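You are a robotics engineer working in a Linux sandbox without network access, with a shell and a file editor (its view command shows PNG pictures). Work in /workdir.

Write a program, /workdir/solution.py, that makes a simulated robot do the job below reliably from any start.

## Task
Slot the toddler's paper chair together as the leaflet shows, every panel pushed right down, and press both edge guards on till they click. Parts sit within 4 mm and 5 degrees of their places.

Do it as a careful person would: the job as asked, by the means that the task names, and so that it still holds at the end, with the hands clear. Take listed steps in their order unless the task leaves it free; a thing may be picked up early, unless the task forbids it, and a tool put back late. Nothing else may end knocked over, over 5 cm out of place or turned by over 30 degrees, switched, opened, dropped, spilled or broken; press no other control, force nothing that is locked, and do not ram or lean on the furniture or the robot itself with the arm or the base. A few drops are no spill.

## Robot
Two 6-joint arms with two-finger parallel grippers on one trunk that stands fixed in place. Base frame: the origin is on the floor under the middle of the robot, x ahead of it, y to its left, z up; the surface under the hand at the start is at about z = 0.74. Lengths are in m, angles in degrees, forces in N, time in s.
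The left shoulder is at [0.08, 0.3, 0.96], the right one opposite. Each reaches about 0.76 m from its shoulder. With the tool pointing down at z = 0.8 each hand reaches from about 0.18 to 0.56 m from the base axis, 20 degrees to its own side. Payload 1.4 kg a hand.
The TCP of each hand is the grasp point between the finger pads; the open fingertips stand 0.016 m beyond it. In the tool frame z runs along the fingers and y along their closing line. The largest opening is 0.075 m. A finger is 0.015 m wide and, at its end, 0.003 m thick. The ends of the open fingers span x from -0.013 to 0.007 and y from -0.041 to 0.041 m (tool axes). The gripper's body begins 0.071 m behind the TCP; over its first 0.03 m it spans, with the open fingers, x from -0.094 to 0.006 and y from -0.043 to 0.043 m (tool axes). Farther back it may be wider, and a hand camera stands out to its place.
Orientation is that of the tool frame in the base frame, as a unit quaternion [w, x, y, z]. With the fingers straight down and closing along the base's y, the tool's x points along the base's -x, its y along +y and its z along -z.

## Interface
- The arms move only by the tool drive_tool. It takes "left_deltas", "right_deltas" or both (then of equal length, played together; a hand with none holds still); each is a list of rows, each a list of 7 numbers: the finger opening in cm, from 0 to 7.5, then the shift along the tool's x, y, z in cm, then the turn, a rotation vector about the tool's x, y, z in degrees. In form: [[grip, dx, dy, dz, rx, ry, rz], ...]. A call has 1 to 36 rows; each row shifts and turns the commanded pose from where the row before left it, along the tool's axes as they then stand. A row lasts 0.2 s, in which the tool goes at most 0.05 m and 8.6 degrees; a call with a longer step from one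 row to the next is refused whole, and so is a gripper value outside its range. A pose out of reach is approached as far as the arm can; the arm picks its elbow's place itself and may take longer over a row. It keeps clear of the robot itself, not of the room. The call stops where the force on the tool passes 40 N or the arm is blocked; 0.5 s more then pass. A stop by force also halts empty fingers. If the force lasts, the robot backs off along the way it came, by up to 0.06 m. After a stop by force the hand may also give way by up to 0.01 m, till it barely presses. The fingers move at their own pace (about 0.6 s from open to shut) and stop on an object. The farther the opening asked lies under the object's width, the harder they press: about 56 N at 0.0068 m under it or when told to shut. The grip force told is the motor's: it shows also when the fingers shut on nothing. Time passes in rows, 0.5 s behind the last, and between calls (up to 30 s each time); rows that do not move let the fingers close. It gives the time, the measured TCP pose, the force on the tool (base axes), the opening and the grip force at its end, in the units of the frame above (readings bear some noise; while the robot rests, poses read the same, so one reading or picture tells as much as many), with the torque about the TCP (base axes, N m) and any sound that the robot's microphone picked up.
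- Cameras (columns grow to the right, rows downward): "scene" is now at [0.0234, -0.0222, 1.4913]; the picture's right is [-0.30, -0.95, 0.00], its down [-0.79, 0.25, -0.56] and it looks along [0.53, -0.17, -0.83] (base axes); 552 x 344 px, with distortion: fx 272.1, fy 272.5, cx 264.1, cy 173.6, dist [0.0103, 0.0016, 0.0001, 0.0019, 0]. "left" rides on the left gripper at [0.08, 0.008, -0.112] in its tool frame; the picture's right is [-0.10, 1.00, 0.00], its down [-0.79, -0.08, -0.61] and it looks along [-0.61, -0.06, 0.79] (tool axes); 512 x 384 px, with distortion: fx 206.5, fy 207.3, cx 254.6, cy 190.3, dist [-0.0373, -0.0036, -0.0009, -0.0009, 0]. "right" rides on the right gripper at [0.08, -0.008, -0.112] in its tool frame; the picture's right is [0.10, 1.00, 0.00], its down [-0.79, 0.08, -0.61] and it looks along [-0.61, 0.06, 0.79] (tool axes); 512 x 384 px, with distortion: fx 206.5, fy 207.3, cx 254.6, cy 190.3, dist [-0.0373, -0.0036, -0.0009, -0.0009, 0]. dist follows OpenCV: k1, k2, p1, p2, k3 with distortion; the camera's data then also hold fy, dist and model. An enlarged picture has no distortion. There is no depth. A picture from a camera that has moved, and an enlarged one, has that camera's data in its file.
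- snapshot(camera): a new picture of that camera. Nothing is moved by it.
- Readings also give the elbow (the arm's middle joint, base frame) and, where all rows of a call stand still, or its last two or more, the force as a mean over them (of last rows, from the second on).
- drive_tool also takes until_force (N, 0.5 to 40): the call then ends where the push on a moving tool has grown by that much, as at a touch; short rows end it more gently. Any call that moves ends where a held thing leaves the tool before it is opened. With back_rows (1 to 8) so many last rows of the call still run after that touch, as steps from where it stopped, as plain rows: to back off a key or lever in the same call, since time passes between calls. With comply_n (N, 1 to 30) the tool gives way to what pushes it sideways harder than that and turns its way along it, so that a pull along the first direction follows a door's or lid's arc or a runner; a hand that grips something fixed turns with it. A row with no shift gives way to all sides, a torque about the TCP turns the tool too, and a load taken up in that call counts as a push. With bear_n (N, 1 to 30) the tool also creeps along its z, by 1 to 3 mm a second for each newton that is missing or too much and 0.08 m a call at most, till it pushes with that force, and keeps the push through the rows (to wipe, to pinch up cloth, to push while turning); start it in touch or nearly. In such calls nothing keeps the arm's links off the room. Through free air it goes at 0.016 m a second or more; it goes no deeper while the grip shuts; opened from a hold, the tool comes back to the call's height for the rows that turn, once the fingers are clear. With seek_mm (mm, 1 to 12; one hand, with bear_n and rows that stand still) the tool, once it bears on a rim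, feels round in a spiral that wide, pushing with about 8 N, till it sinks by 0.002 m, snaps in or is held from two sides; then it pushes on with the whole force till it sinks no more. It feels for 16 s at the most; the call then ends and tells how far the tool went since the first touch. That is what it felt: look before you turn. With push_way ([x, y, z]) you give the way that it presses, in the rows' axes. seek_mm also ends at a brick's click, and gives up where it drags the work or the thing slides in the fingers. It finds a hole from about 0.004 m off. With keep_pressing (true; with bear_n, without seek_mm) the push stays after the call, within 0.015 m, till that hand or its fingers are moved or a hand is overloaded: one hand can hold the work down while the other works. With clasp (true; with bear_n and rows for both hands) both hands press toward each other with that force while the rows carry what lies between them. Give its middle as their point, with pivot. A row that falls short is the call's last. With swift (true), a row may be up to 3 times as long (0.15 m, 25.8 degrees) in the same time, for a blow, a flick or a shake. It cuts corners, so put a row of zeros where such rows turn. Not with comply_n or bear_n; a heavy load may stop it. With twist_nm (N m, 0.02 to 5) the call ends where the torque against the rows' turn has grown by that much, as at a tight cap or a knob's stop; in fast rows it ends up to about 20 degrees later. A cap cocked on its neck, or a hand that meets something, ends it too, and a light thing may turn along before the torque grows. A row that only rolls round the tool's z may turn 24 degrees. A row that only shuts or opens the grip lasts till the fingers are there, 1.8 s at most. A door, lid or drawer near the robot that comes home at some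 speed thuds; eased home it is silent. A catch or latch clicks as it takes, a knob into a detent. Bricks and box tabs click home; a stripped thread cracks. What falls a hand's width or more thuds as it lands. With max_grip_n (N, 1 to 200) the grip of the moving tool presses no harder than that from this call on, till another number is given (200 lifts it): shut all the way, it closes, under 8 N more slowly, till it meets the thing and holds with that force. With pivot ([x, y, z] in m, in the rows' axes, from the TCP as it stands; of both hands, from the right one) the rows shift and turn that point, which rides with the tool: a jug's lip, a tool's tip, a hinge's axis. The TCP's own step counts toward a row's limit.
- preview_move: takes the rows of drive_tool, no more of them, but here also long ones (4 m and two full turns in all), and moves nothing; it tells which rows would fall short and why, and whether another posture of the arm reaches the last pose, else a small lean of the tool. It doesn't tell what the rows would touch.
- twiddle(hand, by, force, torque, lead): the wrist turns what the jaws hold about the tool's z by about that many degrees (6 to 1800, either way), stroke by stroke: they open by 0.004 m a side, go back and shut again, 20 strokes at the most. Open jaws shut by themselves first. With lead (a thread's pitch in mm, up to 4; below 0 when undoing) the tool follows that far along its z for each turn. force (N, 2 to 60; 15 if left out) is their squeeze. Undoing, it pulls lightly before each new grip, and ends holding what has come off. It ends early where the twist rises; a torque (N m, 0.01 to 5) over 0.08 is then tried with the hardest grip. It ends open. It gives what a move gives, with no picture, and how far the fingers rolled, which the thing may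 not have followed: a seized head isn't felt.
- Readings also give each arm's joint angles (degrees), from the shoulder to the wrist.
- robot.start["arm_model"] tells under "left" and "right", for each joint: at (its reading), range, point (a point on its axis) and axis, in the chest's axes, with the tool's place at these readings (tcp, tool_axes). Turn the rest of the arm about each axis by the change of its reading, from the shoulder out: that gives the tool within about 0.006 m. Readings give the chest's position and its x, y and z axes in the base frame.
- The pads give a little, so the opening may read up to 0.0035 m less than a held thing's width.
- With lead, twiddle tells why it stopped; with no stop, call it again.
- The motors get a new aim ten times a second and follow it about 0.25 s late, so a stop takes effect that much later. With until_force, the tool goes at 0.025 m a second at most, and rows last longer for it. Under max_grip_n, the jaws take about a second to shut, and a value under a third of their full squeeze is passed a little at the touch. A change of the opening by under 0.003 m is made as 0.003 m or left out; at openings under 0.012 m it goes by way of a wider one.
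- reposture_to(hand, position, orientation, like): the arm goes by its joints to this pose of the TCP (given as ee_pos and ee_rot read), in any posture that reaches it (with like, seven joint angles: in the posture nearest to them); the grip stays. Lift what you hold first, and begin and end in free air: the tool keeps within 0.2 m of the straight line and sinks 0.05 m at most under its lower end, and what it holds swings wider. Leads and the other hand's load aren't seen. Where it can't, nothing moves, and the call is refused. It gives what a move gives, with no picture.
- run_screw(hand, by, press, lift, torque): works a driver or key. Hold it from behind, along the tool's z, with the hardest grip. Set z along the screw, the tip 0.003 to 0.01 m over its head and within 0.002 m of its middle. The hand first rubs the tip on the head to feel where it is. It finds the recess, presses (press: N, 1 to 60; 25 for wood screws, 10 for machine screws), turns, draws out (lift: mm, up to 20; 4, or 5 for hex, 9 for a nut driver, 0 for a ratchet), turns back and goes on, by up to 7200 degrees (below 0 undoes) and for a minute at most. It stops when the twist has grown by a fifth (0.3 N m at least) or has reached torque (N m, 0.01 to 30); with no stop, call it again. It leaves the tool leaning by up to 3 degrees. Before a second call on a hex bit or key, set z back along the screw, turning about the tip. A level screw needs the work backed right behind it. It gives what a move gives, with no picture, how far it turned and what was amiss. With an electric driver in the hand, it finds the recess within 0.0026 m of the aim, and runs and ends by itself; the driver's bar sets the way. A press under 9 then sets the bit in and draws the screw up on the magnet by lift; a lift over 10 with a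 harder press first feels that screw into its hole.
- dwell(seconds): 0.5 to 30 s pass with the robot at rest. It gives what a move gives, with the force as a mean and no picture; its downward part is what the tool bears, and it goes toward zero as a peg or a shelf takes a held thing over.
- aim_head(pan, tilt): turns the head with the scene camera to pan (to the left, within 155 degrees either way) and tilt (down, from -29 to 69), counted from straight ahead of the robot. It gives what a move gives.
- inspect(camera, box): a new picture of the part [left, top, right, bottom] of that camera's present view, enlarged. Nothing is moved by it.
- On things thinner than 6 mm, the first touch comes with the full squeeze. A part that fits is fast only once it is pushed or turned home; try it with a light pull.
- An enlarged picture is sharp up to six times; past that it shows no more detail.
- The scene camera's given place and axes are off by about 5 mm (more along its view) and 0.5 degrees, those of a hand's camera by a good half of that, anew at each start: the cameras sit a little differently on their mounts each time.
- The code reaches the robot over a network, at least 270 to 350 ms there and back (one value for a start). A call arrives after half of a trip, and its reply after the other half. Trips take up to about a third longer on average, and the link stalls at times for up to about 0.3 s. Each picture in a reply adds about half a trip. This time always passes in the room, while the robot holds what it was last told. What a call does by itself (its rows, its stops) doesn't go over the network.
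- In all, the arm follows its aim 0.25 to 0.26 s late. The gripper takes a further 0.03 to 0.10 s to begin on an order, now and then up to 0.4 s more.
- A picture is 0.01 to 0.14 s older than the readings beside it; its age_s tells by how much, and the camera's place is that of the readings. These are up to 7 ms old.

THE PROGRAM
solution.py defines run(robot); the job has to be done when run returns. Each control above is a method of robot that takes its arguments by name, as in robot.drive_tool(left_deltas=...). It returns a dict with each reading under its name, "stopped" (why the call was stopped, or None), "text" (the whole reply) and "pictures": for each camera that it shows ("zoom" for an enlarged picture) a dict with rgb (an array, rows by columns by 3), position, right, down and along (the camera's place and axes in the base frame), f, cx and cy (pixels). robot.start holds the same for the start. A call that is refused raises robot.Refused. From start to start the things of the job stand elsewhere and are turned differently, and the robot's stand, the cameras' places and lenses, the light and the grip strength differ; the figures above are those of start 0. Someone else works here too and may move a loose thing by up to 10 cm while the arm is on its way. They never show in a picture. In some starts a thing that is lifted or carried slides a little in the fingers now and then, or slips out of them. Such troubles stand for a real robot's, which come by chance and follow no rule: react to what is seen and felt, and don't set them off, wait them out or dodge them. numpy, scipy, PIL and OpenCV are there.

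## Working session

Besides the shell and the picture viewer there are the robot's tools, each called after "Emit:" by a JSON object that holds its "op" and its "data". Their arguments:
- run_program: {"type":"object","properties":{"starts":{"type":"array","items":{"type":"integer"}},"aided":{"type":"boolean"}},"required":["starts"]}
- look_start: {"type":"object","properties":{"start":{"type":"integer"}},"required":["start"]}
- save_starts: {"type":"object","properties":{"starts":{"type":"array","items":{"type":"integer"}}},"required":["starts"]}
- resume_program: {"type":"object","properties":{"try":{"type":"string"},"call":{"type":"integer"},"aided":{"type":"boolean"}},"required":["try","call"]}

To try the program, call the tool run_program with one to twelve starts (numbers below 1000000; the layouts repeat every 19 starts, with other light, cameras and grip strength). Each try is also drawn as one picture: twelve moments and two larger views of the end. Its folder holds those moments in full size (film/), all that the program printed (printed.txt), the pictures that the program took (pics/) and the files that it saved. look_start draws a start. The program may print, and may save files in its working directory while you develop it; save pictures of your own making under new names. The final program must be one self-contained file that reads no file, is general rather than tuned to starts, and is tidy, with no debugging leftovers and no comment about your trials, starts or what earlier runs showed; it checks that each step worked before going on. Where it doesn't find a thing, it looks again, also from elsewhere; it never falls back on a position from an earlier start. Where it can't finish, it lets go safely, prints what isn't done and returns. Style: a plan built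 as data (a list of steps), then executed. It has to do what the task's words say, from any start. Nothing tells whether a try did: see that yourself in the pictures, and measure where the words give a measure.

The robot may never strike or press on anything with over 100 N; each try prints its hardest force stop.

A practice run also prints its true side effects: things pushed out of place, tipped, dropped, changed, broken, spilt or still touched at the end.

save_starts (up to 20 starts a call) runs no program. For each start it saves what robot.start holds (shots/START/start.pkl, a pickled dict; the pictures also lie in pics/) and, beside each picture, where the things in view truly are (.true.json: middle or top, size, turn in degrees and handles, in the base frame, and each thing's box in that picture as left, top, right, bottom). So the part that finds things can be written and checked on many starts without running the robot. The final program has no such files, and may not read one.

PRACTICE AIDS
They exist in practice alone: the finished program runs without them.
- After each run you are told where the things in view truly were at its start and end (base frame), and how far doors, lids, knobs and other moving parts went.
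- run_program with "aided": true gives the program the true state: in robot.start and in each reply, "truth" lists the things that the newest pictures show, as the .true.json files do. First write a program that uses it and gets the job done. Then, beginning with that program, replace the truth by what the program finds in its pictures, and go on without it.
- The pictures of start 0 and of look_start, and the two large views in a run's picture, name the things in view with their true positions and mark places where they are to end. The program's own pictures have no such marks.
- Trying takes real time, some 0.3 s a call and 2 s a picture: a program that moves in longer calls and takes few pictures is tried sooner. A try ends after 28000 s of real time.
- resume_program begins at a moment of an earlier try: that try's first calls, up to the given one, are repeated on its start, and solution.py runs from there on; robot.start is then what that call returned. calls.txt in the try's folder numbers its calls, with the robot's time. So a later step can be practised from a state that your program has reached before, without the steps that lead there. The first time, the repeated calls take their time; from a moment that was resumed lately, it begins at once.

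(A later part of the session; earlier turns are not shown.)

```bash
cd /workdir/dev; cat src/30_vision.py; cat t46.py t56.py
```

```text
# ---------------------------------------------------------------- fitting outlines to pictures

DIRECTIONS = 12
COLOURS = {  # log red / green, log green / blue, and how far each may be off
    "brown": (0.17, 0.28, 0.11, 0.14), "red": (0.58, 0.62, 0.22, 0.3), "yellow": (0.2, 1.0, 0.18, 0.35),
    "green": (-0.5, 0.37, 0.2, 0.2), "grey": (0.0, -0.03, 0.07, 0.1), "table": (-0.12, 0.07, 0.08, 0.1)}


def camera_pose(picture):
    axes = np.array([picture["right"], picture["down"], picture["along"]]).T
    return pose(Rotation.from_matrix(axes).as_matrix(), picture["position"])


class View:
    """An undistorted picture, its camera's pose and the bodies that may hide something in it."""

    def __init__(self, picture, T, covers=()):
        self.T, self.covers = T, list(covers)
        self.f, self.centre = picture["f"], np.array([picture["cx"], picture["cy"]])
        self.rgb = picture["rgb"]
        if "dist" in picture:
            lens = np.array([[self.f, 0, picture["cx"]], [0, picture["fy"], picture["cy"]], [0, 0, 1]])
            even = lens.copy()
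            even[1, 1] = self.f
            self.rgb = cv2.undistort(self.rgb, lens, np.array(picture["dist"]), None, even)
        self.size = np.array(self.rgb.shape[1::-1])
        self.tones = cv2.GaussianBlur(np.log(self.rgb.astype(np.float32) + 12), (0, 0), 0.8)
        self.maps = {}

    def project(self, points):
        local = (points - self.T[:3, 3]) @ self.T[:3, :3]
        return self.f * local[..., :2] / np.maximum(local[..., 2:], 0.01) + self.centre

    def rays(self, pixels):
        return np.c_[(np.reshape(pixels, (-1, 2)) - self.centre) / self.f, np.ones(np.size(pixels) // 2)] @ self.T[:3, :3].T

    def on_level(self, pixels, z):
        rays = self.rays(pixels)
        return self.T[:3, 3] + rays * (z - self.T[2, 3]) / rays[:, 2:]

    def box_round(self, points, most):
        """The part of the picture that shows these points, enlarged at most so many times."""
        pixels = self.project(points)
        half = self.size / 2 * np.clip(((np.ptp(pixels, axis=0) + 12) / self.size).max(), 1 / most, 1)
        middle = ((pixels.max(0) + pixels.min(0)) / 2).clip(half, self.size - half)
        return np.r_[middle - half, middle + half].astype(int).tolist()

    def holds(self, pixels, margin=3):
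        return ((pixels > margin) & (pixels < self.size - 1 - margin)).all(-1)

    def colour_map(self, colour):
        if colour not in self.maps:
            warm, pale, warm_off, pale_off = COLOURS[colour]
            r, g, b = cv2.split(self.tones)
            self.maps[colour] = np.exp(-0.5 * (((r - g - warm) / warm_off) ** 2 + ((g - b - pale) / pale_off) ** 2) ** 2)
        return self.maps[colour]

    def blank(self, colour, bodies, z):
        """Takes out of a colour's map what the bodies cover of a level."""
        pixels = np.argwhere(self.colour_map(colour) > 0.02)[:, ::-1]
        columns, rows = pixels[hidden(self.on_level(pixels, z), self.T[:3, 3], bodies)].T
        self.maps[colour][rows, columns] = 0

    def at(self, layer, points):
        pixels = np.clip(self.project(points) + 0.5, 0, self.size - 1).astype(int)
        return layer[pixels[..., 1], pixels[..., 0]]

    def colour_at(self, colour, points):
        return self.at(self.colour_map(colour), points)

    def edge_maps(self, blur):
        """For each direction, how strongly the picture shows an edge that runs that way."""
        if 0 not in self.maps:
            gx, gy = (cv2.Sobel(self.tones, cv2.CV_32F, *d, scale=1 / 8) for d in ((1, 0), (0, 1)))
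            layers = []
            for angle in np.arange(DIRECTIONS) * np.pi / DIRECTIONS:
                c, s = np.cos(angle), np.sin(angle)
                line = cv2.warpAffine(np.outer(np.arange(9) == 4, np.ones(9)).astype(np.float32),
                                      cv2.getRotationMatrix2D((4, 4), -angle / DEG, 1), (9, 9))
                step = cv2.filter2D(cv2.addWeighted(gy, c, gx, -s, 0), -1, line / line.sum())
                step = np.sqrt(cv2.transform(step * step, np.ones((1, 3))))
                layers.append(step * step / (step * step + 0.04 ** 2))
            layers = np.array(layers)
            self.maps[0] = layers - 0.7 * layers.mean(0)
        if blur not in self.maps:
            self.maps[blur] = np.array([np.pad(cv2.GaussianBlur(m, (0, 0), blur)[1:-1, 1:-1], 1) for m in self.maps[0]])
        return self.maps[blur]

    def profiles(self, pixels, halves, reach):
        """Edge strength across each piece of edge, in half pixels from -reach to reach."""
        normals = unit(halves) @ [[0, 1], [-1, 0]]
        steps = np.arange(-reach - 1.5, reach + 1.6, 0.5)
        grid = (pixels[:, None, None] + normals[:, None, None] * steps[:, None, None]
                + halves[:, None, None] * np.linspace(-1, 1, 7)[:, None])
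        grid = grid.reshape(len(pixels), -1, 2).astype(np.float32)
        strips = cv2.remap(self.tones, grid, None, cv2.INTER_LINEAR, borderMode=cv2.BORDER_REPLICATE)
        strips = strips.reshape(len(pixels), len(steps), 7, 3)
        tone = np.concatenate([strips.mean(2), 1.5 * strips[..., 0].std(2)[..., None]], axis=2)
        return normals, np.linalg.norm(tone[:, 4:] - tone[:, :-4], axis=2) / 2


class Freedom:
    """Bodies and cameras that may have moved together, about a pivot pose, by about sigma."""

    def __init__(self, members, pivot, sigma):
        self.members, self.pivot, self.sigma = list(members), pose(turn_of(pivot), pivot[:3, 3]), sigma
        self.gone, self.home = np.zeros(6), self.pivot

    def move_to(self, pivot):
        self.move(twist(self.pivot, pivot))
        self.gone = twist(self.home, self.pivot)

    def move(self, step):
        motion = moved(self.pivot, step) @ inverse(self.pivot)
        for member in self.members:
            member.T = motion @ member.T
        self.pivot = moved(self.pivot, step)
        self.gone += step

    def sign(self, body, view):
        return (body in self.members) - (view in self.members)


def hidden(points, eye, bodies):
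    """Which points have a box of one of the bodies between them and the eye."""
    result = np.zeros(len(points), bool)

    def crosses(start, ray, length, boxes):
        near, far = np.full((len(start), len(boxes)), body.shape.skin), length[:, None]
        for k in range(3):
            a, b = ((boxes[:, end, k] - start[:, k, None]) / ray[:, k, None] for end in (0, 1))
            near, far = np.maximum(near, np.minimum(a, b)), np.minimum(far, np.maximum(a, b))
        return (near < far).any(1)

    for body in dict.fromkeys(bodies):
        local = inverse(body.T)
        start = apply(local, points)
        ray = apply(local, eye) - start
        length = np.linalg.norm(ray, axis=1)
        ray = ray / length[:, None] + 1e-9
        near = np.flatnonzero(~result & crosses(start, ray, length, body.shape.hull[None]))
        result[near] = crosses(start[near], ray[near], length[near], body.shape.boxes + [[0.2 * MM], [-0.2 * MM]])
    return result


def seen_edges(view, body, bodies, margin=3):
    """Indices of the body's pieces of edge that the view should show."""
    shape, eye = body.shape, view.T[:3, 3]
    points = apply(body.T, shape.middle)
    pixels = view.project(points)
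    toward = unit(apply(inverse(body.T), eye) - shape.middle)
    facing = (shape.faces * toward[:, None]).sum(2).max(1) > 0.02
    ahead = (points - eye) @ view.T[:3, 2] > 0.03
    long = np.linalg.norm(view.project(apply(body.T, shape.middle + shape.half)) - pixels, axis=1) > 0.7
    index = np.flatnonzero(facing & ahead & long & view.holds(pixels, margin))
    return index[~hidden(points[index], eye, list(bodies) + view.covers)]


def edge_score(view, points, angles, blur):
    """Mean edge strength under candidate sets of points (candidates, points, 3)."""
    pixels = np.clip(view.project(points) + 0.5, 0, view.size - 1).astype(int)
    layer = np.round(angles * DIRECTIONS / np.pi).astype(int) % DIRECTIONS
    return view.edge_maps(blur)[layer, pixels[..., 1], pixels[..., 0]].mean(-1)


def search(freedom, views, bodies, others=(), tries=1500):
    """Moves one freedom to where its edges best meet those of the pictures, within about 3 sigma."""
    random = np.random.default_rng(0)
    groups = []
    for view in views:
        parts = [(freedom.sign(b, view), b, seen_edges(view, b, [*bodies, *others]))
                 for b in bodies if freedom.sign(b, view)]
        if sum(len(index) for *_, index in parts) < 12:
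            continue
        points = np.vstack([apply(b.T, b.shape.middle[index]) for _, b, index in parts])
        tips = np.vstack([apply(b.T, (b.shape.middle + b.shape.half)[index]) for _, b, index in parts])
        way = view.project(tips) - view.project(points)
        angles = np.arctan2(way[:, 1], way[:, 0]) % np.pi
        alike = np.cos(2 * (angles[:, None] - angles[None, ::4])) > 0.8
        rarity = 1 / np.sqrt(1 + alike.sum(1))
        pick = random.choice(len(points), min(220, len(points)), replace=False, p=rarity / rarity.sum())
        groups.append((view, parts[0][0], apply(inverse(freedom.pivot), points[pick]), angles[pick]))
    if not groups:
        return

    def score(steps, blur):
        turns = Rotation.from_rotvec(steps[:, 3:]).as_matrix()
        total = -0.004 * (((steps + freedom.gone) / freedom.sigma) ** 2).sum(1)
        for view, sign, points, angles in groups:
            if sign > 0:
                points = points @ turns.transpose(0, 2, 1) + steps[:, None, :3]
            else:
                points = (points - steps[:, None, :3]) @ turns
            total += edge_score(view, apply(freedom.pivot, points), angles, blur) * min(1, len(angles) / 120)
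        return total

    steps = random.normal(size=(tries, 6)) * freedom.sigma - freedom.gone
    steps[0] = 0
    for blur, keep, scatter in ((4, 60, 0.4), (4, 40, 0.25), (2, 25, 0.15), (2, 15, 0.08), (1, 8, 0.04)):
        best = steps[np.argsort(-score(steps, blur))[:keep]]
        children = best[random.integers(keep, size=tries // 3)]
        mixed = (best[random.integers(keep, size=len(children))] - best[random.integers(keep, size=len(children))])
        steps = np.vstack([best, children + random.normal(size=children.shape) * freedom.sigma * scatter * 0.5
                           + mixed * random.random((len(children), 1)) * 0.6])
    freedom.move(steps[score(steps, 1).argmax()])


def refine(freedoms, views, bodies, others=(), reaches=(5, 4, 3, 2, 2, 2)):
    """Least squares on the nearest edges. Returns the freedoms' covariances."""
    sigma = np.concatenate([f.sigma for f in freedoms])
    everything = [*bodies, *others]
    for k, reach in enumerate(reaches):
        if k in (0, 3):
            seen = [(view, body, seen_edges(view, body, everything)) for view in views for body in bodies
                    if any(f.sign(body, view) for f in freedoms)]
        normal = np.diag(sigma ** -2.0)
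        right = -np.concatenate([f.gone for f in freedoms]) / sigma ** 2
        for view, body, index in seen:
            if not len(index):
                continue
            points, normals, offsets, weights = edge_offsets(view, body, index, reach)
            local = (points - view.T[:3, 3]) @ view.T[:3, :3]
            slope = np.c_[normals, -(normals * local[:, :2]).sum(1) / local[:, 2]] * view.f / local[:, 2:]
            slope = slope @ view.T[:3, :3].T
            rows = np.hstack([f.sign(body, view) * np.hstack([slope @ f.pivot[:3, :3], np.cross(
                points - f.pivot[:3, 3], slope) @ f.pivot[:3, :3]]) for f in freedoms])
            weights = weights / (1 + (offsets / (0.35 * reach)) ** 2) / 1.2 ** 2
            normal += rows.T @ (rows * weights[:, None])
            right += rows.T @ (offsets * weights)
        step = np.linalg.solve(normal, right)
        for k, freedom in enumerate(freedoms):
            freedom.move(step[6 * k:6 * k + 6])
    return np.sqrt(np.diag(np.linalg.inv(normal))).reshape(-1, 6)


def edge_offsets(view, body, index, reach):
    """For pieces of edge: where they are, their normals in the picture, how far off the picture's edge is, its weight."""
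    points = apply(body.T, body.shape.middle[index])
    pixels = view.project(points)
    halves = view.project(apply(body.T, (body.shape.middle + body.shape.half)[index])) - pixels
    normals, strength = view.profiles(pixels, halves, reach)
    before, here, after = strength[:, :-2], strength[:, 1:-1], strength[:, 2:]
    steps = np.arange(-reach, reach + 0.1, 0.5)
    clear = here ** 2 / (here ** 2 + 0.04 ** 2) * ((here > before) & (here >= after) & (here > 0.015))
    rows, best = np.arange(len(index)), (clear * np.sqrt(here) * np.exp(-(steps / reach) ** 2)).argmax(1)
    before, here, after = before[rows, best], here[rows, best], after[rows, best]
    offsets = steps[best] + 0.25 * (after - before) / np.maximum(2 * here - before - after, 1e-6) * (clear[rows, best] > 0)
    return points, normals, offsets, clear[rows, best]


def agreement(views, bodies, others, ends_only=False):
    """The share of the bodies' visible edges that the pictures show in their place, and their number."""
    hits = []
    for view, body in itertools.product(views, bodies):
        index = seen_edges(view, body, [body, *(b for b in others if b is not body)])
        index = index[body.shape.at_end[index]] if ends_only else index
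        if len(index):
            _, _, offsets, weights = edge_offsets(view, body, index, 3)
            hits += list((abs(offsets) < 1.1) & (weights > 0.25))
    return (np.mean(hits) if hits else 0.0), len(hits)


def match(freedom, views, bodies, others, widths, enough):
    """Fits one freedom, searching ever more widely till enough of the edges agree. Returns their share.

    A wider search has to do clearly better to be believed.
    """
    best, sigma = None, freedom.sigma
    for width in widths:
        freedom.move_to(freedom.home)
        freedom.sigma = sigma * width
        if width >= 1:
            search(freedom, views, bodies, others, int(1500 * width))
        refine([freedom], views, bodies, others, (3, 2, 2))
        share, count = agreement(views, bodies, [*bodies, *others])
        if best is None or share > best[0] + 0.05 + 3 / max(count, 1):
            best = share, freedom.pivot, freedom.sigma
        if best[0] >= enough:
            break
    freedom.move_to(best[1])
    freedom.sigma = best[2]
    return best[0]


def slide(view, body, others, most=0.015, step=0.5 * MM):
    """Moves a painted board along its length to where its ends and notches best bound the paint in a picture."""
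    (low, high), boxes, eye = body.shape.hull, body.shape.boxes, view.T[:3, 3]
    face = np.sign(apply(inverse(body.T), eye)[1]) * high[1]
    grid = np.array([(x, face, z) for z in np.arange(low[2] + 3 * MM, high[2] - 2 * MM, 2 * MM)
                     for x in np.arange(low[0] - most, high[0] + most, step)])
    inside = ((grid[:, None] >= boxes[:, 0]) & (grid[:, None] <= boxes[:, 1]))[..., ::2].all(2).any(1)
    points = apply(body.T, grid)
    shown = view.holds(view.project(points)) & ~hidden(points, eye, [b for b in others if b is not body] + view.covers)
    if (shown & inside).any():
        hues = np.diff(view.at(view.tones, points))
        unlike = np.linalg.norm(hues - np.median(hues[shown & inside], axis=0), axis=1)
        votes = np.clip((0.24 - unlike) / 0.1, -1, 1) * shown
        count = int(most / step)
        best = max(range(-count, count + 1), key=lambda k: np.roll(inside, k) @ votes - 0.03 * k * k)
        body.T = body.T @ shift(X * best * step)


def sweep(view, bodies, xs, ys, yaws, others=(), plain=None, roll=0.0):
    """Yields distinct poses on a level grid for the first body, with the rest riding on it, the likeliest first.

    They are clear of the others; plain gives points on the body that should all look equally bright.
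    """
    home = [b.T for b in bodies]
    rides = [pose(X * roll) @ inverse(home[0]) @ T for T in home]
    places = np.array(list(itertools.product(xs, ys, [home[0][2, 3]])))
    middle = places.mean(0)
    random, scores = np.random.default_rng(0), []
    for yaw in yaws:
        for body, ride in zip(bodies, rides):
            body.T = pose(Z * yaw, middle) @ ride
        seen = [(b, seen_edges(view, b, bodies, margin=-1000)) for b in bodies]
        points = np.vstack([apply(b.T, b.shape.middle[index]) for b, index in seen])
        way = view.project(np.vstack([apply(b.T, (b.shape.middle + b.shape.half)[index]) for b, index in seen]))
        way -= view.project(points)
        pick = random.permutation(len(points))[:160]
        offsets = (places - middle)[:, None]
        colour = np.mean([view.colour_at(b.colour, apply(b.T, b.shape.inside[:max(8, 48 // len(bodies))]) + offsets).mean(1)
                          for b in bodies], axis=0)
        score, likely = 0.3 * colour, colour > 0.5 * colour.max()
        score[likely] += edge_score(view, points[pick] + offsets[likely], np.arctan2(*way[pick].T[::-1]), 2)
        if plain is not None:
            score[likely] -= view.at(view.tones[..., 1], apply(bodies[0].T, plain) + offsets[likely]).std(1)
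        scores.append(score)
    for body, T in zip(bodies, home):
        body.T = T
    found = []
    for k in np.argsort(-np.ravel(scores))[:4000]:
        T = pose(Z * yaws[k // len(places)], places[k % len(places)])
        inside = apply(T @ rides[0], bodies[0].shape.inside)[None]
        distinct = all((abs(twist(T, other)[[0, 1, 5]]) > [0.06, 0.018, 0.15]).any() for other in found)
        if distinct and clearance(inside, np.zeros(inside.shape[1]), others)[0] > 0:
            found.append(T)
            yield T @ rides[0]


"""landing poses after slips on the way: t46.py tag layouts... -> /tmp/land_TAG_N.pkl"""
from t44 import *
import drop
def upto(cell,k):
    ch=sorted([b for b in cell.things if b.shape is CHANNEL],key=lambda b:-b.T[1,3])
    for s in PLAN[1:k]:
        p=ch.pop(0) if s.part=='channel' else cell.named(s.part); p.T=cell.frame.T@s.place; p.on=cell.frame
class Stop(Exception): pass
def path_of(n,k):
    cell=framed(n); upto(cell,k); trace=[]; play=Hand.play; state={}
    def spy(h,postures,**o):
        if h.load:
            if 'part' not in state: state['part']=h.load; trace.append(h.load.T)
            trace.extend(h.offsets.true(np.atleast_2d(postures))[0]@h.hold)
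            if len(trace)>16: raise Stop
        return play(h,postures,**o)
    Hand.play=spy
    try:
        with contextlib.redirect_stdout(io.StringIO()): PLAN[k].do(cell,PLAN[k].part,PLAN[k].place)
    except Stop: pass
    Hand.play=play
    return cell,state['part'],np.array(trace)
def kind(cell,part,T):
    p=apply(inverse(cell.frame.T),T[:3,3])*1e3; s=apply(inverse(cell.stand.T),T[:3,3])*1e3; low=(apply(T,part.shape.corners)[:,2].min()-.74)*1e3
    where='frame' if abs(p[1])<120 and abs(p[0])<150 else 'stand' if abs(s[1])<140 and abs(s[0])<155 else 'table'
    pitch=abs(np.arcsin(T[2,0]))/DEG; roll=abs(np.arctan2(T[2,1],T[2,2]))/DEG; r=min(roll,180-roll)
    return '%s %s %s %s'%(where,'low' if low<32 else 'mid' if low<110 else 'high','pitched' if pitch>12 else 'level',('up' if roll<90 else 'down') if r<12 else 'flat' if r>78 else 'lean')
if __name__=='__main__':
  for n in map(int,sys.argv[2:]):
    out=[]; rng=np.random.default_rng(n)
    for k in (1+n%2,3+n%3,6+n%4,10+n%3):
        cell,part,tr=path_of(n,k); N=10
        u=np.r_[rng.uniform(2,4,2),rng.uniform(6,13,N-2)].clip(0,len(tr)-1.01); i=u.astype(int)
        T=np.array([moved(tr[a],twist(tr[a],tr[a+1])*(b-a)) for a,b in zip(i,u)])
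        v=(tr[i+1,:3,3]-tr[i,:3,3])/.2*(u>4)[:,None]+rng.normal(size=(N,3))*.03
        w=np.array([Rotation.from_matrix(tr[a+1,:3,:3]@tr[a,:3,:3].T).as_rotvec()/.2 for a in i])+rng.normal(size=(N,3))*.5
        F=drop.field([b for b in [TABLE,*cell.things] if b is not part],[0,-.9,.72],[.95,.9,1.12]); t=time.time()
        E,sp=drop.drop(F,part.shape,T,v,w)
        out+=[(k,cell.things.index(part),a,b) for a,b in zip(T,E)]
        print(n,part.name,'top %.2f'%tr[:,2,3].max(),round(time.time()-t),dict(collections.Counter(kind(cell,part,e) for e in E)),flush=True)
    pickle.dump(out,open('/tmp/land_%s_%d.pkl'%(sys.argv[1],n),'wb'))
from t53 import *
run='016_start54'; L=logs(run); os_=sorted(int(f[-7:-4]) for f in glob.glob('/workdir/runs/%s/obs*.pkl'%run))
ims=[]
for i,(n,name,k,r,_) in enumerate(L):
    if name=='aim_head' and n>5:
        o=next((o for o in os_ if o>n),None)
        if not o or len(ims)>7: break
        cell=fresh(obs(run,o)[0]); j=i+4
        while L[j][1]=='inspect':
            v=rv(run,L[j][0],cell); ch=[b for b in cell.things if b.shape is CHANNEL and not b.on]; j+=1
            c=min(ch,key=lambda b:np.linalg.norm(v.project(b.T[:3,3])-v.size/2)); rest=[b for b in cell.things if b is not c]
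            t=min((t for t in L[j-1][3]['truth'] if 'chan' in t['name']),key=lambda t:np.linalg.norm(c.T[:3,3]-t['centre']))
            fits=[best_fit(c,[c.T@pose(X*r*DEG)],[v],rest) for r in(0,90,180,270)]
            print(n,L[j-1][0],'true tilt',round(t['tilt']),[(round(g),p and '%.2f/%d'%agreement([v],[p],rest)) for g,p in fits])
            if t['tilt']>30: ims+=[draw(v,[p],rest,1) for g,p in fits if p]
mont(ims[:4],2)
```

```bash
cd /workdir/dev; cat sim.py t6.py x3.py build.py; cat src/40_arm.py | sed -n 1,153p
```

```text
"""kinematic mock, no vision"""
from dv import *
import dv
class Mock:
    class Refused(Exception): pass
    def __init__(s,n):
        s.start=pickle.load(open(f'/workdir/shots/{n}/start.pkl','rb')); s.n=n
        s.truth=json.load(open(f'/workdir/shots/{n}/pics/000_scene.true.json'))['things']
        s.r=dict(s.start,text='',stopped=None); s.clock=0; s.told=dict(left=1,right=1); s.calls=0; s.width=lambda h:0
        s.T={h:pose(Rotation.from_quat([*s.r[h+'_ee_rot'][1:],s.r[h+'_ee_rot'][0]]).as_matrix(),s.r[h+'_ee_pos']) for h in('left','right')}
    def drive_tool(s,left_deltas=(),right_deltas=(),**k):
        s.r=dict(s.r); s.clock+=.85+.2*max(len(left_deltas),len(right_deltas)); s.calls+=1
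        for h,rows in(('left',left_deltas),('right',right_deltas)):
            assert len(rows)<=36
            for r in rows:
                assert np.linalg.norm(r[1:4])<=5 and np.linalg.norm(r[4:])<=8.6 and 0<=r[0]<=7.5,r
                if 'until_force' in k: s.clock+=max(0,np.linalg.norm(r[1:4])/2.5-.2)
                s.T[h]=s.T[h]@pose(np.radians(r[4:]),np.array(r[1:4])/100); s.r[h+'_opening']=r[0]/100 or (s.width(h) if s.told[h] else s.r[h+'_opening']); s.told[h]=r[0]
            q=Rotation.from_matrix(s.T[h][:3,:3]).as_quat(); s.r[h+'_ee_pos']=s.T[h][:3,3].copy(); s.r[h+'_ee_rot']=[q[3],*q[:3]]
        return s.r
    def __getattr__(s,n): return lambda **k:s.r
def survey(c):
    if c.beyond: return
    c.wide=Body("v",None,shift([.03,0,1.49]))
    g=lambda n:[t for t in c.robot.truth if n in t['name']]
    c.frame.T=tpose(g('frame')[0],90,.74); b=dict(min(g('bar'),key=lambda t:t['centre'][1])); b['yaw']=(b['yaw']+90)%180-90
    M=tpose(b,0,.74)@shift([0,.119,0])@inverse(c.stand.T)
    for m in c.group(c.stand): m.T=M@m.T
    for t in g('channel'):
        t=dict(t); t['yaw']=(t['yaw']+90)%180-90; c.things.append(Body('channel',CHANNEL,tpose(t)@pose(X*t['tilt']*DEG*(-1 if t['centre'][1]>c.frame.T[1,3]-.3 else 1))))
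    for t in g('guard'): c.things.append(Body('guard',GUARD,tpose(t,90)@pose(X*t['tilt']*DEG*np.random.default_rng(int(t['yaw'])+200).choice([-1,1])),'green'))
    c.beyond=c.unknown_ground()
def observe(c,hand,*a,**k):
    c.robot.clock+=1.5
    hand.offsets.learn(hand.joints(),hand.read(),spread(1,.2)); return []
def patch():
    Cell.wide=None
    Cell.survey=survey; Cell.observe=observe; dv.agreement=lambda *a,**k:(1,100); dv.match=lambda *a:1; dv.find_guards=lambda c:c.waiting("guard")
def new(n):
    patch(); m=Mock(n); c=Cell(m)
    def width(h):
        T=m.T[h]; o=[b for b in c.things if b.shape not in(FRAME,STAND)]
        b=min(o,key=lambda b:clearance(T[None,None,:3,3],np.zeros(1),[b])[0]); y=abs(inverse(b.T)[:3,:3]@T[:3,1])
        return getattr(c,h).last_grip.width-.001
    m.width=width; c.open_view(); c.survey(); return c
def prefill(cell,slats=0):
    chans=sorted([b for b in cell.things if b.shape is CHANNEL],key=lambda b:-b.T[1,3])
    plan=[(cell.named(n),in_chair(x,0,109,90)) for n,x in(('rear bar',BAR_X[1]),('front bar',BAR_X[0]))]
    plan+=[(cell.named(n),in_chair(-33.5,y,119)) for n,y in zip(('right rib','middle rib','left rib'),RIB_Y)]
    plan+=[(b,in_chair(x,0,133.5,90)) for b,x in zip(chans,CHANNEL_X[::-1])]
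    plan+=[(cell.named(n+' slat'),in_chair(x,0,f+10,-90)) for n,x,f in zip(('green','yellow','red'),SLAT_X,SLAT_FOOT)][:slats]
    for p,T in plan: p.T=cell.frame.T@T; p.on=cell.frame
def why(hand,T,opening,obs):
    q,room=hand.offsets.reading(T); P,j=hand.offsets.true(q); balls=hand_balls(opening); balls[balls[:,2]>-.03,3]-=.008
    links,radii=hand.arm.link_balls(j); rid=carried(P,balls)
    own=np.linalg.norm(rid[:,::3,None]-links[:,None,:7],axis=3)-balls[::3,3,None]-radii[:7]
    o=[(b.name,k,round(c*1e3)) for b in obs for k,c in (('h',clearance(rid,balls[:,3],[b])[0]),('l',clearance(links,radii,[b])[0])) if c<.015]
    print('q',(q[0]/DEG).round(),'room',room.round(),'own',round(own.min()*1e3+10),np.unravel_index(own.argmin(),own.shape)[1:],o)
Cell.measure=lambda c,hand,*a:(observe(c,hand),1)[1]
_push=Hand.push
Hand.push=lambda h,f:(_push(h,f),setattr(h.cell,'heard','snap'))
Cell.named=lambda c,n:next(b for b in c.things if b.name==n)
Cell.head_view=lambda *a:None
from sim import *
dv.find_guards=lambda c:c.waiting("guard"); dv._check=lambda *a:None; dv._rel=lambda c:None
n=int(sys.argv[1]); dv._cell=lambda r:new(n); dv._layout=lambda r:n%19; dv.PLAN[-1]=dv.PLAN[-1]._replace(do=lambda *a:None)
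exec(open(sys.argv[2]).read(),dv.__dict__); dv.run(None)


def run(robot):
    cell=_cell(robot)
    try:
        if not _CK and not cell.beyond: cell.open_view()
        for k in range(getattr(cell,'next',0),len(PLAN)):
            print('   ####',k,PLAN[k].part)
            if not carry_out(cell,PLAN[k]):
                give_up(cell,PLAN[k:]); break
            cell.next=k+1; _check(cell,str(k))
        else: print('done')
    except Exception: print(_tb.format_exc()[-500:])
    _rel(cell)
"""build.py [experiment.py] [runfolder:tag ...]: writes /workdir/solution.py; 'final' = no dev code"""
import sys,glob,base64,re
src=''.join(open(f).read() for f in sorted(glob.glob('/workdir/dev/src/[1-9]*.py')))
a=sys.argv[1:]
if a[0]!='final':
    src+=open('/workdir/dev/devwrap.py').read()
    cks=[]
    for x in a[1:]:
        r,t=x.split(':'); d='/workdir/runs/'+r; n=re.findall(r'== checkpoint %s call (\d+)'%t,open(d+'/notes.txt').read())[-1]
        cks.append((base64.b64encode(open(d+'/ck_%s.pkl'%t,'rb').read()),int(n))); print('resume',r,'at call',n)
    src+="_CK = %r\n"%cks
    src+=open('/workdir/dev/'+a[0]).read()
open('/workdir/solution.py','w').write(src.rstrip()+'\n')
# ---------------------------------------------------------------- arms

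UPPER_ARM, FOREARM, WRIST, WRIST_MOTOR = 0.264, 0.2523, 0.074, 0.075
SHOULDER_OUT, ELBOW_BEND = 0.02, 13.76 * DEG
WRIST_TO_TCP = np.array([0.044, 0.0, 0.166])
JOINTS = [0, 1, 3, 4, 5, 6]
FINGER = [(15, 5, -9, 3), (5, 6, -16, 5), (-5, 6, -26, 8), (-15, 6, -35, 12), (-25, 6, -45, 15),
          (-35, 6, -55, 19), (-45, 7, -68, 23), (-55, 8, -90, 26), (-66, 8, -96, 26)]  # z, x, x, thickness
FINGER_OUTLINE = np.array([(x, 0, z) for z, front, back, _ in FINGER[:4] for x in (front, back)]) * MM


def hand_balls(opening):
    """Balls (x, y, z, radius) that fill the gripper; the fingers' come first."""
    balls = []
    for z, front, back, thick in FINGER:
        r = thick / 2
        for x in np.linspace(back + r, front - r, int((front - back) / max(thick, 9)) + 2):
            balls += [(x, s * (opening / MM / 2 + r), min(z, 15 - r), r) for s in (-1, 1)]
    balls += [(x, y, -83, 13) for x in (-83, -64, -44, -24, -5) for y in (-32, -11, 11, 32)]
    balls += [(-44, 0, z, 33) for z in (-115, -140, -166)] + [(-85, 0, -103, 16)]
    balls += [(x, 0, -119, 11) for x in (5, 25, 45, 65)] + [(86, 0, -115, 20)]
    return np.array(balls) * MM


@functools.lru_cache(64)
def hand_shape(opening):
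    """The gripper as boxes, a little too large, to tell what it hides."""
    boxes = [((-100, 9), (-47, 47), (-97, -68)), ((-80, -10), (-34, 34), (-200, -97))]
    for (z0, *_), (z1, front, back, thick) in zip(FINGER, FINGER[1:]):
        half = opening / MM / 2
        boxes += [((back - 1, front + 1), sorted((s * (half - 1), s * (half + thick + 1))), (z1, z0 + 2)) for s in (-1, 1)]
    return Shape(boxes)


CAMERA_BOOM = Shape([((-10, 72), (-14, 14), (-127, -111)), ((70, 103), (-22, 22), (-132, -98))])
LINKS = [Shape([((-half, length / MM + 0.8 * half), (-half, half), (-half, half))])
         for length, half in ((UPPER_ARM, 62), (FOREARM, 48), (WRIST, 54), (WRIST_MOTOR, 38))]


class Arm:
    """Kinematics of one arm, for many poses at once."""

    def __init__(self, start, side):
        model = start["arm_model"][side]
        self.side, self.sign = side, 1 if side == "left" else -1
        points = np.array(model["point"]) @ np.array(start["chest axes"]) + start["chest position"]
        self.base = np.r_[points[0, :2], points[1, 2]]
        self.limits = np.array(model["range"])[JOINTS] * DEG
        self.span = self.limits.T + np.array([[5, 55, 22, 5, 15, 5], [-6] * 6]) * DEG  # for corners of a path

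    def forward(self, q):
        """Tool poses, and the places of shoulder, elbow, wrist, hand joint and that joint's motor."""
        q = np.atleast_2d(q)
        swing, tip = -self.sign * q[:, :1], q[:, 1:4].sum(1, keepdims=True)
        out = np.cos(swing) * X + np.sin(swing) * Y
        across = np.cross(Z, out)

        def way(angle):
            return np.sin(angle) * out + np.cos(angle) * Z

        shoulder = self.base + SHOULDER_OUT * out
        elbow = shoulder + UPPER_ARM * way(q[:, 1:2])
        wrist = elbow + FOREARM * way(q[:, 1:2] + q[:, 2:3] - ELBOW_BEND)
        hand = wrist + WRIST * way(tip)
        lean, roll = self.sign * (q[:, 4:5] - np.pi / 2), -self.sign * q[:, 5:]
        z = np.cos(lean) * way(tip) + np.sin(lean) * across
        plain = np.cross(across, way(tip))
        x = np.cos(roll) * plain + np.sin(roll) * np.cross(z, plain)
        T = np.tile(np.eye(4), (len(q), 1, 1))
        T[:, :3, :3] = np.stack([x, np.cross(z, x), z], axis=2)
        T[:, :3, 3] = hand + T[:, :3, :3] @ WRIST_TO_TCP
        return T, np.stack([shoulder, elbow, wrist, hand, hand - WRIST_MOTOR * plain], axis=1)

    def solve(self, T):
        """Joint angles for tool poses, and the room left to the nearest limit (degrees, or mm of reach)."""
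        T = np.reshape(T, (-1, 4, 4))
        x, z = T[:, :3, 0], T[:, :3, 2]
        hand = T[:, :3, 3] - T[:, :3, :3] @ WRIST_TO_TCP - self.base
        out = unit(hand * [1, 1, 0])
        across = np.cross(Z, out)
        tip = np.arctan2((z * out).sum(1), z[:, 2]) % (2 * np.pi)
        link = np.sin(tip)[:, None] * out + np.cos(tip)[:, None] * Z
        plain = np.cross(across, link)
        wrist = hand - WRIST * link - SHOULDER_OUT * out
        reach = np.linalg.norm(wrist, axis=1)
        bend = np.arccos(np.clip((reach ** 2 - UPPER_ARM ** 2 - FOREARM ** 2) / (2 * UPPER_ARM * FOREARM), -1, 1))
        lift = (np.arctan2((wrist * out).sum(1), wrist[:, 2])
                - np.arctan2(FOREARM * np.sin(bend), UPPER_ARM + FOREARM * np.cos(bend)))
        q = np.c_[-self.sign * np.arctan2(out[:, 1], out[:, 0]), lift, bend + ELBOW_BEND, tip - lift - bend - ELBOW_BEND,
                  np.pi / 2 + self.sign * np.arcsin(np.clip((z * across).sum(1), -1, 1)),
                  -self.sign * np.arctan2((x * np.cross(z, plain)).sum(1), (x * plain).sum(1))]
        room = np.minimum(q - self.limits[:, 0], self.limits[:, 1] - q) / DEG - [0, 0, 0, 0, 8, 0]
        return q, np.minimum(room.min(1), (UPPER_ARM + FOREARM - reach) / MM / 2)

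    def slopes(self, q):
        """How the tool shifts and turns, in its own axes, with each joint."""
        poses = self.forward(q + np.vstack([np.zeros(6), 1e-4 * np.eye(6)]))[0]
        return np.array([twist(poses[0], T) for T in poses[1:]]).T / 1e-4

    def link_balls(self, joints):
        """Balls along the links, from the places of the joints."""
        rows = [(0, 0.0, 60), (0, 0.35, 50), (0, 0.7, 55), (1, 0.0, 65), (1, 0.25, 50), (1, 0.5, 40), (1, 0.75, 38),
                (2, 0.0, 44), (2, 0.6, 48), (3, 0.55, 38), (3, 1.0, 40)]
        return (np.stack([joints[:, k] * (1 - s) + joints[:, k + 1] * s for k, s, _ in rows], axis=1),
                np.array([r for *_, r in rows]) * MM)

    def link_bodies(self, q):
        """The links as boxes, to tell what they hide."""
        joints = self.forward(q)[1][0]
        across = unit(np.cross(Z, joints[0] - self.base))
        return [Body("link", link, pose(np.c_[unit(b - a), across, np.cross(unit(b - a), across)], a))
                for a, b, link in zip(joints, joints[1:], LINKS)]


def clearance(centres, radii, bodies, far=0.04):
    """For each set of balls (sets, balls, 3): its least distance from the bodies, up to far."""
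    least = np.full(len(centres), far)
    low, high = centres.min((0, 1)) - radii.max() - far, centres.max((0, 1)) + radii.max() + far
    for body in bodies:
        corners = body.corners()
        if (corners.min(0) > high).any() or (corners.max(0) < low).any():
            continue
        local = apply(inverse(body.T), centres)
        hull = body.shape.hull
        sets, balls = np.nonzero((np.maximum(hull[0] - local, local - hull[1]).max(2) < radii + far))
        if len(sets):
            near = local[sets, balls][:, None]
            outside = np.maximum(body.shape.boxes[:, 0] - near, near - body.shape.boxes[:, 1])
            apart = np.linalg.norm(outside.clip(0), axis=2) + outside.max(2).clip(None, 0)
            np.minimum.at(least, sets, apart.min(1) - radii[balls])
    return least


def overlap(body, others):
    """The share of a body that lies within the outer bounds of others."""
    points = apply(body.T, body.shape.inside)
    return sum(np.mean(((local > other.shape.hull[0]) & (local < other.shape.hull[1])).all(1))
               for other in others for local in [apply(inverse(other.T), points)])


def carried(T, balls):
    """Where balls that ride on the tool are at each of its poses."""
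    return balls[:, :3] @ T[:, :3, :3].transpose(0, 2, 1) + T[:, None, :3, 3]


DOWNWARD = np.array([[-1.0, 0, 0], [0, 1, 0], [0, 0, -1]])


def top_grip(at, tilt, spin=0.0):
    """A tool pose in a part's axes: fingers down and closing along y, tipped toward x, spun about the vertical."""
    return pose(Z * spin, at) @ pose(-Y * tilt) @ pose(DOWNWARD)
```

```bash
cd /workdir/dev; cat ed.py; grep -h "checked" /workdir/runs/01[678]*/notes.txt | awk '{$1=""; print}' | sed 's/^ *//' | head -60; cat devwrap.py; cat t44.py | head -20
```

```text
def sub(f,*pairs):
    f='/workdir/dev/'+f; s=open(f).read()
    for a,b in zip(pairs[::2],pairs[1::2]):
        assert a in s,(f,a); s=s.replace(a,b)
    open(f,'w').write(s)
channel 0.99 [-0. -0. -0. 0.1 0. 0.1]
channel 0.95 [ 0.2 0.2 -0.6 -0. -0.1 -0.1]
channel 0.95 [ 0. -0.1 -0.2 0. -0.1 -0. ]
channel 0.99 [ 0.1 0.1 -0.3 0. -0. -0.1]
green slat 0.95 [ 0.3 -0.2 -0.2 -0.1 0.1 -0.1]
yellow slat 0.95 [ 0.1 -0.2 -0.6 -0.1 0.1 -0.1]
red slat 0.85 [ 0.3 0.1 0.5 -0. -0. -0.1]
guard 0.87 [ 0.1 -0. 0.6 0. 0. -0.1]
guard 0.68 [ 0.1 -0. 0.5 0. 0. 0. ]
channel 0.97 [ 0.2 0.1 -0.2 0.1 0. 0.1]
channel 0.92 [-0.1 0. -0.4 0. -0. -0.1]
channel 0.97 [ 0. 0. -0.4 0. 0. -0. ]
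channel 0.96 [-0.3 0.1 -0.4 -0. -0. -0. ]
green slat 0.96 [ 0.1 0. 0.2 -0.1 -0. -0. ]
yellow slat 0.96 [-0. 0.1 0. -0.1 0.1 -0.1]
red slat 0.66 [-0.2 0.2 -0. -0.7 0.3 -0.4]
guard 0.8 [ 0. -0.1 0.2 -0. -0. 0. ]
guard 0.85 [-0.2 0.2 0.5 0. 0. 0. ]
channel 0.97 [ 0. -0.1 0.1 0. -0. -0.1]
channel 0.93 [-0.2 0. -0.3 0.1 -0. -0.1]
channel 1.0 [ 0.1 0.1 -0.5 -0. 0. 0. ]
channel 1.0 [-0.1 0.1 -0.4 -0.1 0. -0. ]
green slat 0.96 [ 0.2 -0.1 -0.1 -0.1 -0. 0. ]
yellow slat 0.96 [-0.2 -0.2 -0.7 -0. 0. 0. ]
red slat 0.76 [ 0. -0.1 0.1 -0.1 0. 0. ]
guard 0.82 [-0. -0.2 0. 0. 0. 0.1]
guard 0.89 [-0.1 0.3 0. 0. 0. 0. ]

# ================================================================ DEV ONLY
import pickle as _pk, time as _tm, base64 as _b64, traceback as _tb, sys as _sys, types as _ty, io as _io
_SH = dict(FRAME=FRAME, BAR=BAR, RIB=RIB, SLAT=SLAT, CHANNEL=CHANNEL, GUARD=GUARD, STAND=STAND, CAMERA_BOOM=CAMERA_BOOM)
_CL = {k: v for k, v in list(globals().items()) if isinstance(v, type) and v.__module__ == Body.__module__}
class _P(_pk.Pickler):
    def persistent_id(s, o):
        if isinstance(o, Shape):
            for k, v in _SH.items():
                if o is v: return 'S' + k
        if isinstance(o, type) and _CL.get(o.__name__) is o: return 'C' + o.__name__
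        if isinstance(o, _Rob): return 'R'
    def reducer_override(s, o):
        if type(o) is View:
            d = {k: v for k, v in o.__dict__.items() if k not in ('maps', 'tones', 'rgb')}
            return _blank, (), dict(d, png=cv2.imencode('.png', o.rgb)[1].tobytes())
        return NotImplemented
def _blank(): return View.__new__(View)
def _set(s, d):
    s.__dict__.update(d); s.rgb = cv2.imdecode(np.frombuffer(s.__dict__.pop('png'), 'u1'), 1); s.maps = {}
    s.tones = cv2.GaussianBlur(np.log(s.rgb.astype(np.float32) + 12), (0, 0), 0.8)
View.__setstate__ = _set
_P.persistent_id0 = _P.persistent_id
_P.persistent_id = lambda s, o: 'B' if o is _blank else _P.persistent_id0(s, o)
def _dumps(o):
    f = _io.BytesIO(); _P(f, 4).dump(o); return f.getvalue()
def _loads(b, rob=None):
    u = _pk.Unpickler(_io.BytesIO(b))
    u.persistent_load = lambda k: _blank if k == 'B' else rob if k == 'R' else _SH[k[1:]] if k[0] == 'S' else _CL[k[1:]]
    return u.load()
class _Rob:
    def __init__(s, robot):
        s.robot, s.start, s.Refused, s.n, s.truth, s.log = robot, robot.start, robot.Refused, 0, robot.start.get('truth'), open('log.pkl', 'ab')
        s.notes = open('notes.txt', 'a')
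    def __getattr__(s, name):
        def f(**k):
            s.n += 1
            r = getattr(s.robot, name)(**k)
            if r.get('pictures') and r.get('truth'): s.truth = r['truth']
            c = _DEV.get('cell')
            _pk.dump((s.n, name, k, {a: b for a, b in r.items() if a != 'pictures'}, c and [h.command for h in c.hands]), s.log); s.log.flush()
            if r.get('stopped') or any(w in r.get('text', '').lower() for w in ('sound', 'click', 'thud', 'leant', 'out of reach', 'slid', 'left the', 'heard')) or 'now the measured' in r.get('text', ''):
                _note('call', s.n, name, [l[:200] for l in r['text'].split('\n') if not l.startswith(('left', 'right', 'chest', 'head', 'clock'))])
            return r
        return f
_DEV = {}
_print0 = print
def print(*a, **k):
    if 'rob' not in _DEV: return _print0(*a, **k)
    _note(*a)
    if not str(a[0] if a else '').startswith('   '): _print0(*a, **k)
def _note(*a):
    r = _DEV['rob']; r.notes.write(' '.join(map(str, a)) + '\n'); r.notes.flush()
def _tw(v): return ' '.join('%.1f' % x for x in v * [1e3, 1e3, 1e3, 57.3, 57.3, 57.3])
_observe0 = Cell.observe
def _observe(s, hand, *a, **k):
    T0, H0, F0 = hand.where(), hand.hold, s.frame.T
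    taken = []
    for m in ('hand_view', 'head_view'):
        def g(*a, m=m, **k):
            v = getattr(Cell, m)(s, *a, **k); taken.append(v)
            if m == 'head_view':
                keep = {x: s.__dict__.pop(x) for x in ('hand_view', 'head_view', 'wide')}; rd = s.reading; s.reading = _lite(rd)
                open('obs%03d.pkl' % s.robot.n, 'wb').write(_dumps((s, hand, taken, obs_args)))
                s.__dict__.update(keep); s.reading = rd
            return v
        setattr(s, m, g)
    obs_args = (a, k)
    try:
        return _observe0(s, hand, *a, **k)
    finally:
        del s.hand_view, s.head_view
        st = [b for b in s.things if b.on is not hand]
        ag = lambda v, b: '%.2f/%d' % agreement(v, b, s.things)
        fo = [hand.load] if hand.load else [a[3]] if len(a) > 3 else [p for p, _ in (a[1] if len(a) > 1 else k.get('loose', ()))]
        _note('obs', s.robot.n, hand.side[0], 'hand', _tw(twist(T0, hand.where())), '| hold', _tw(twist(inverse(H0), inverse(hand.hold))) if hand.load else '',
              '| all', ag(taken[:-1], st), ag(taken[-1:], st), 'part', ag(taken[:-1], fo), ag(taken[-1:], fo), '| fr', _tw(twist(F0, s.frame.T))[:9])
Cell.observe = _observe
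def _lite(r): return {k: v for k, v in r.items() if k != 'pictures'}
def _check(cell, tag):
    rd = cell.reading; cell.reading = _lite(rd)
    open('ck_%s.pkl' % tag, 'wb').write(_dumps(cell)); cell.reading = rd
    _note('== checkpoint', tag, 'call', cell.robot.n, 'clock', rd.get('clock'), _tm.strftime('%H:%M:%S'))
def _cell(robot):
    rob = _DEV['rob'] = _Rob(robot)
    if _CK:
        cs = [(_loads(_b64.b64decode(b), rob), n) for b, n in _CK]
        cell, rob.n = min(cs, key=lambda c: abs(c[0].reading['clock'] - robot.start['clock']) + 100 * sum(np.abs(np.subtract(c[0].reading[k], robot.start[k])).sum() for k in ('left_ee_pos', 'right_ee_pos')))
        cell.reading.update(robot.start)
    else:
        cell = Cell(rob)
    _DEV['cell'] = cell
    return cell
def _rel(cell):
    """truth of the parts in chair axes"""
    cell.head_view(); T = cell.robot.truth
    if not T: return
    f = [t for t in T if 'frame' in t['name']][0]; F = inverse(pose(Z * (f['yaw'] + 90) * DEG, [*f['centre'][:2], .74]))
    places = [s.place[:3, 3] * 1e3 for s in PLAN[1:-1]]; good = []; out = []
    for t in T:
        if not any(k in t['name'] for k in ('bar', 'rib', 'chan', 'slat', 'guard')) or 'yaw' not in t: continue
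        p = apply(F, t['centre']) * 1e3; d = min(np.linalg.norm(p - q) for q in places); a = (t['yaw'] - f['yaw'] + 45) % 90 - 45
        if d < 3.6 and abs(a) < 4 and t['tilt'] < 4: good.append(d)
        elif abs(p[1]) < 170 or t['tilt'] > 15: out.append('%s %s %d %d' % (t['name'][-6:], p.round().astype(int), a, t['tilt']))
    print('TRUE in place', len(good), 'worst %.1f' % max(good, default=0), '; off:', out)
def _layout(robot):
    f = [t for t in robot.start['truth'] if 'frame' in t['name']][0]['centre']
    L = [(.41,-.103),(.572,-.097),(.413,-.021),(.374,.083),(.441,-.021),(.481,.047),(.471,.028),(.448,-.05),(.421,.05),(.566,-.082),(.428,-.059),(.492,-.004),(.414,.015),(.48,.081),(.496,.012),(.475,-.088),(.493,.143),(.444,.027),(.431,.017)]
    return int(np.linalg.norm(np.array(L) - f[:2], axis=1).argmin())
_CK, _CKN = None, 0
"""edge grip ease by pitch"""
from sim import *
import io,contextlib,os
def framed(n):
    c=new(n); f='/tmp/frame%d.pkl'%n
    if not os.path.exists(f):
        with contextlib.redirect_stdout(io.StringIO()): pickle.dump(best_frame_pose(c,[s for s in PLAN if s.place is not None]),open(f,'wb'))
    g=pickle.load(open(f,'rb'))
    if g is not None: c.frame.T=g
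    return c
if __name__=='__main__':
  for n in map(int,sys.argv[1:]):
    out=[]
    for k in range(3):
        cell=framed(n); prefill(cell,k); step=PLAN[10+k]; slat=cell.named(step.part); place=step.place; r=[]
        for pitch,h in ((0,.021),(5,.02),(10,.018),(20,.014)):
            grips=[]
            for spot,swing in itertools.product(range(-45,46,15),range(-30,31,10)):
                T=backed(pose(Z*swing*DEG,X*spot*MM)@pose(-X*(90+pitch)*DEG)@HALF_TURN,0.003)
                grips.append(Grip(T,-T[:3,2],SLAT_WIDTH,.075,30,0))
```

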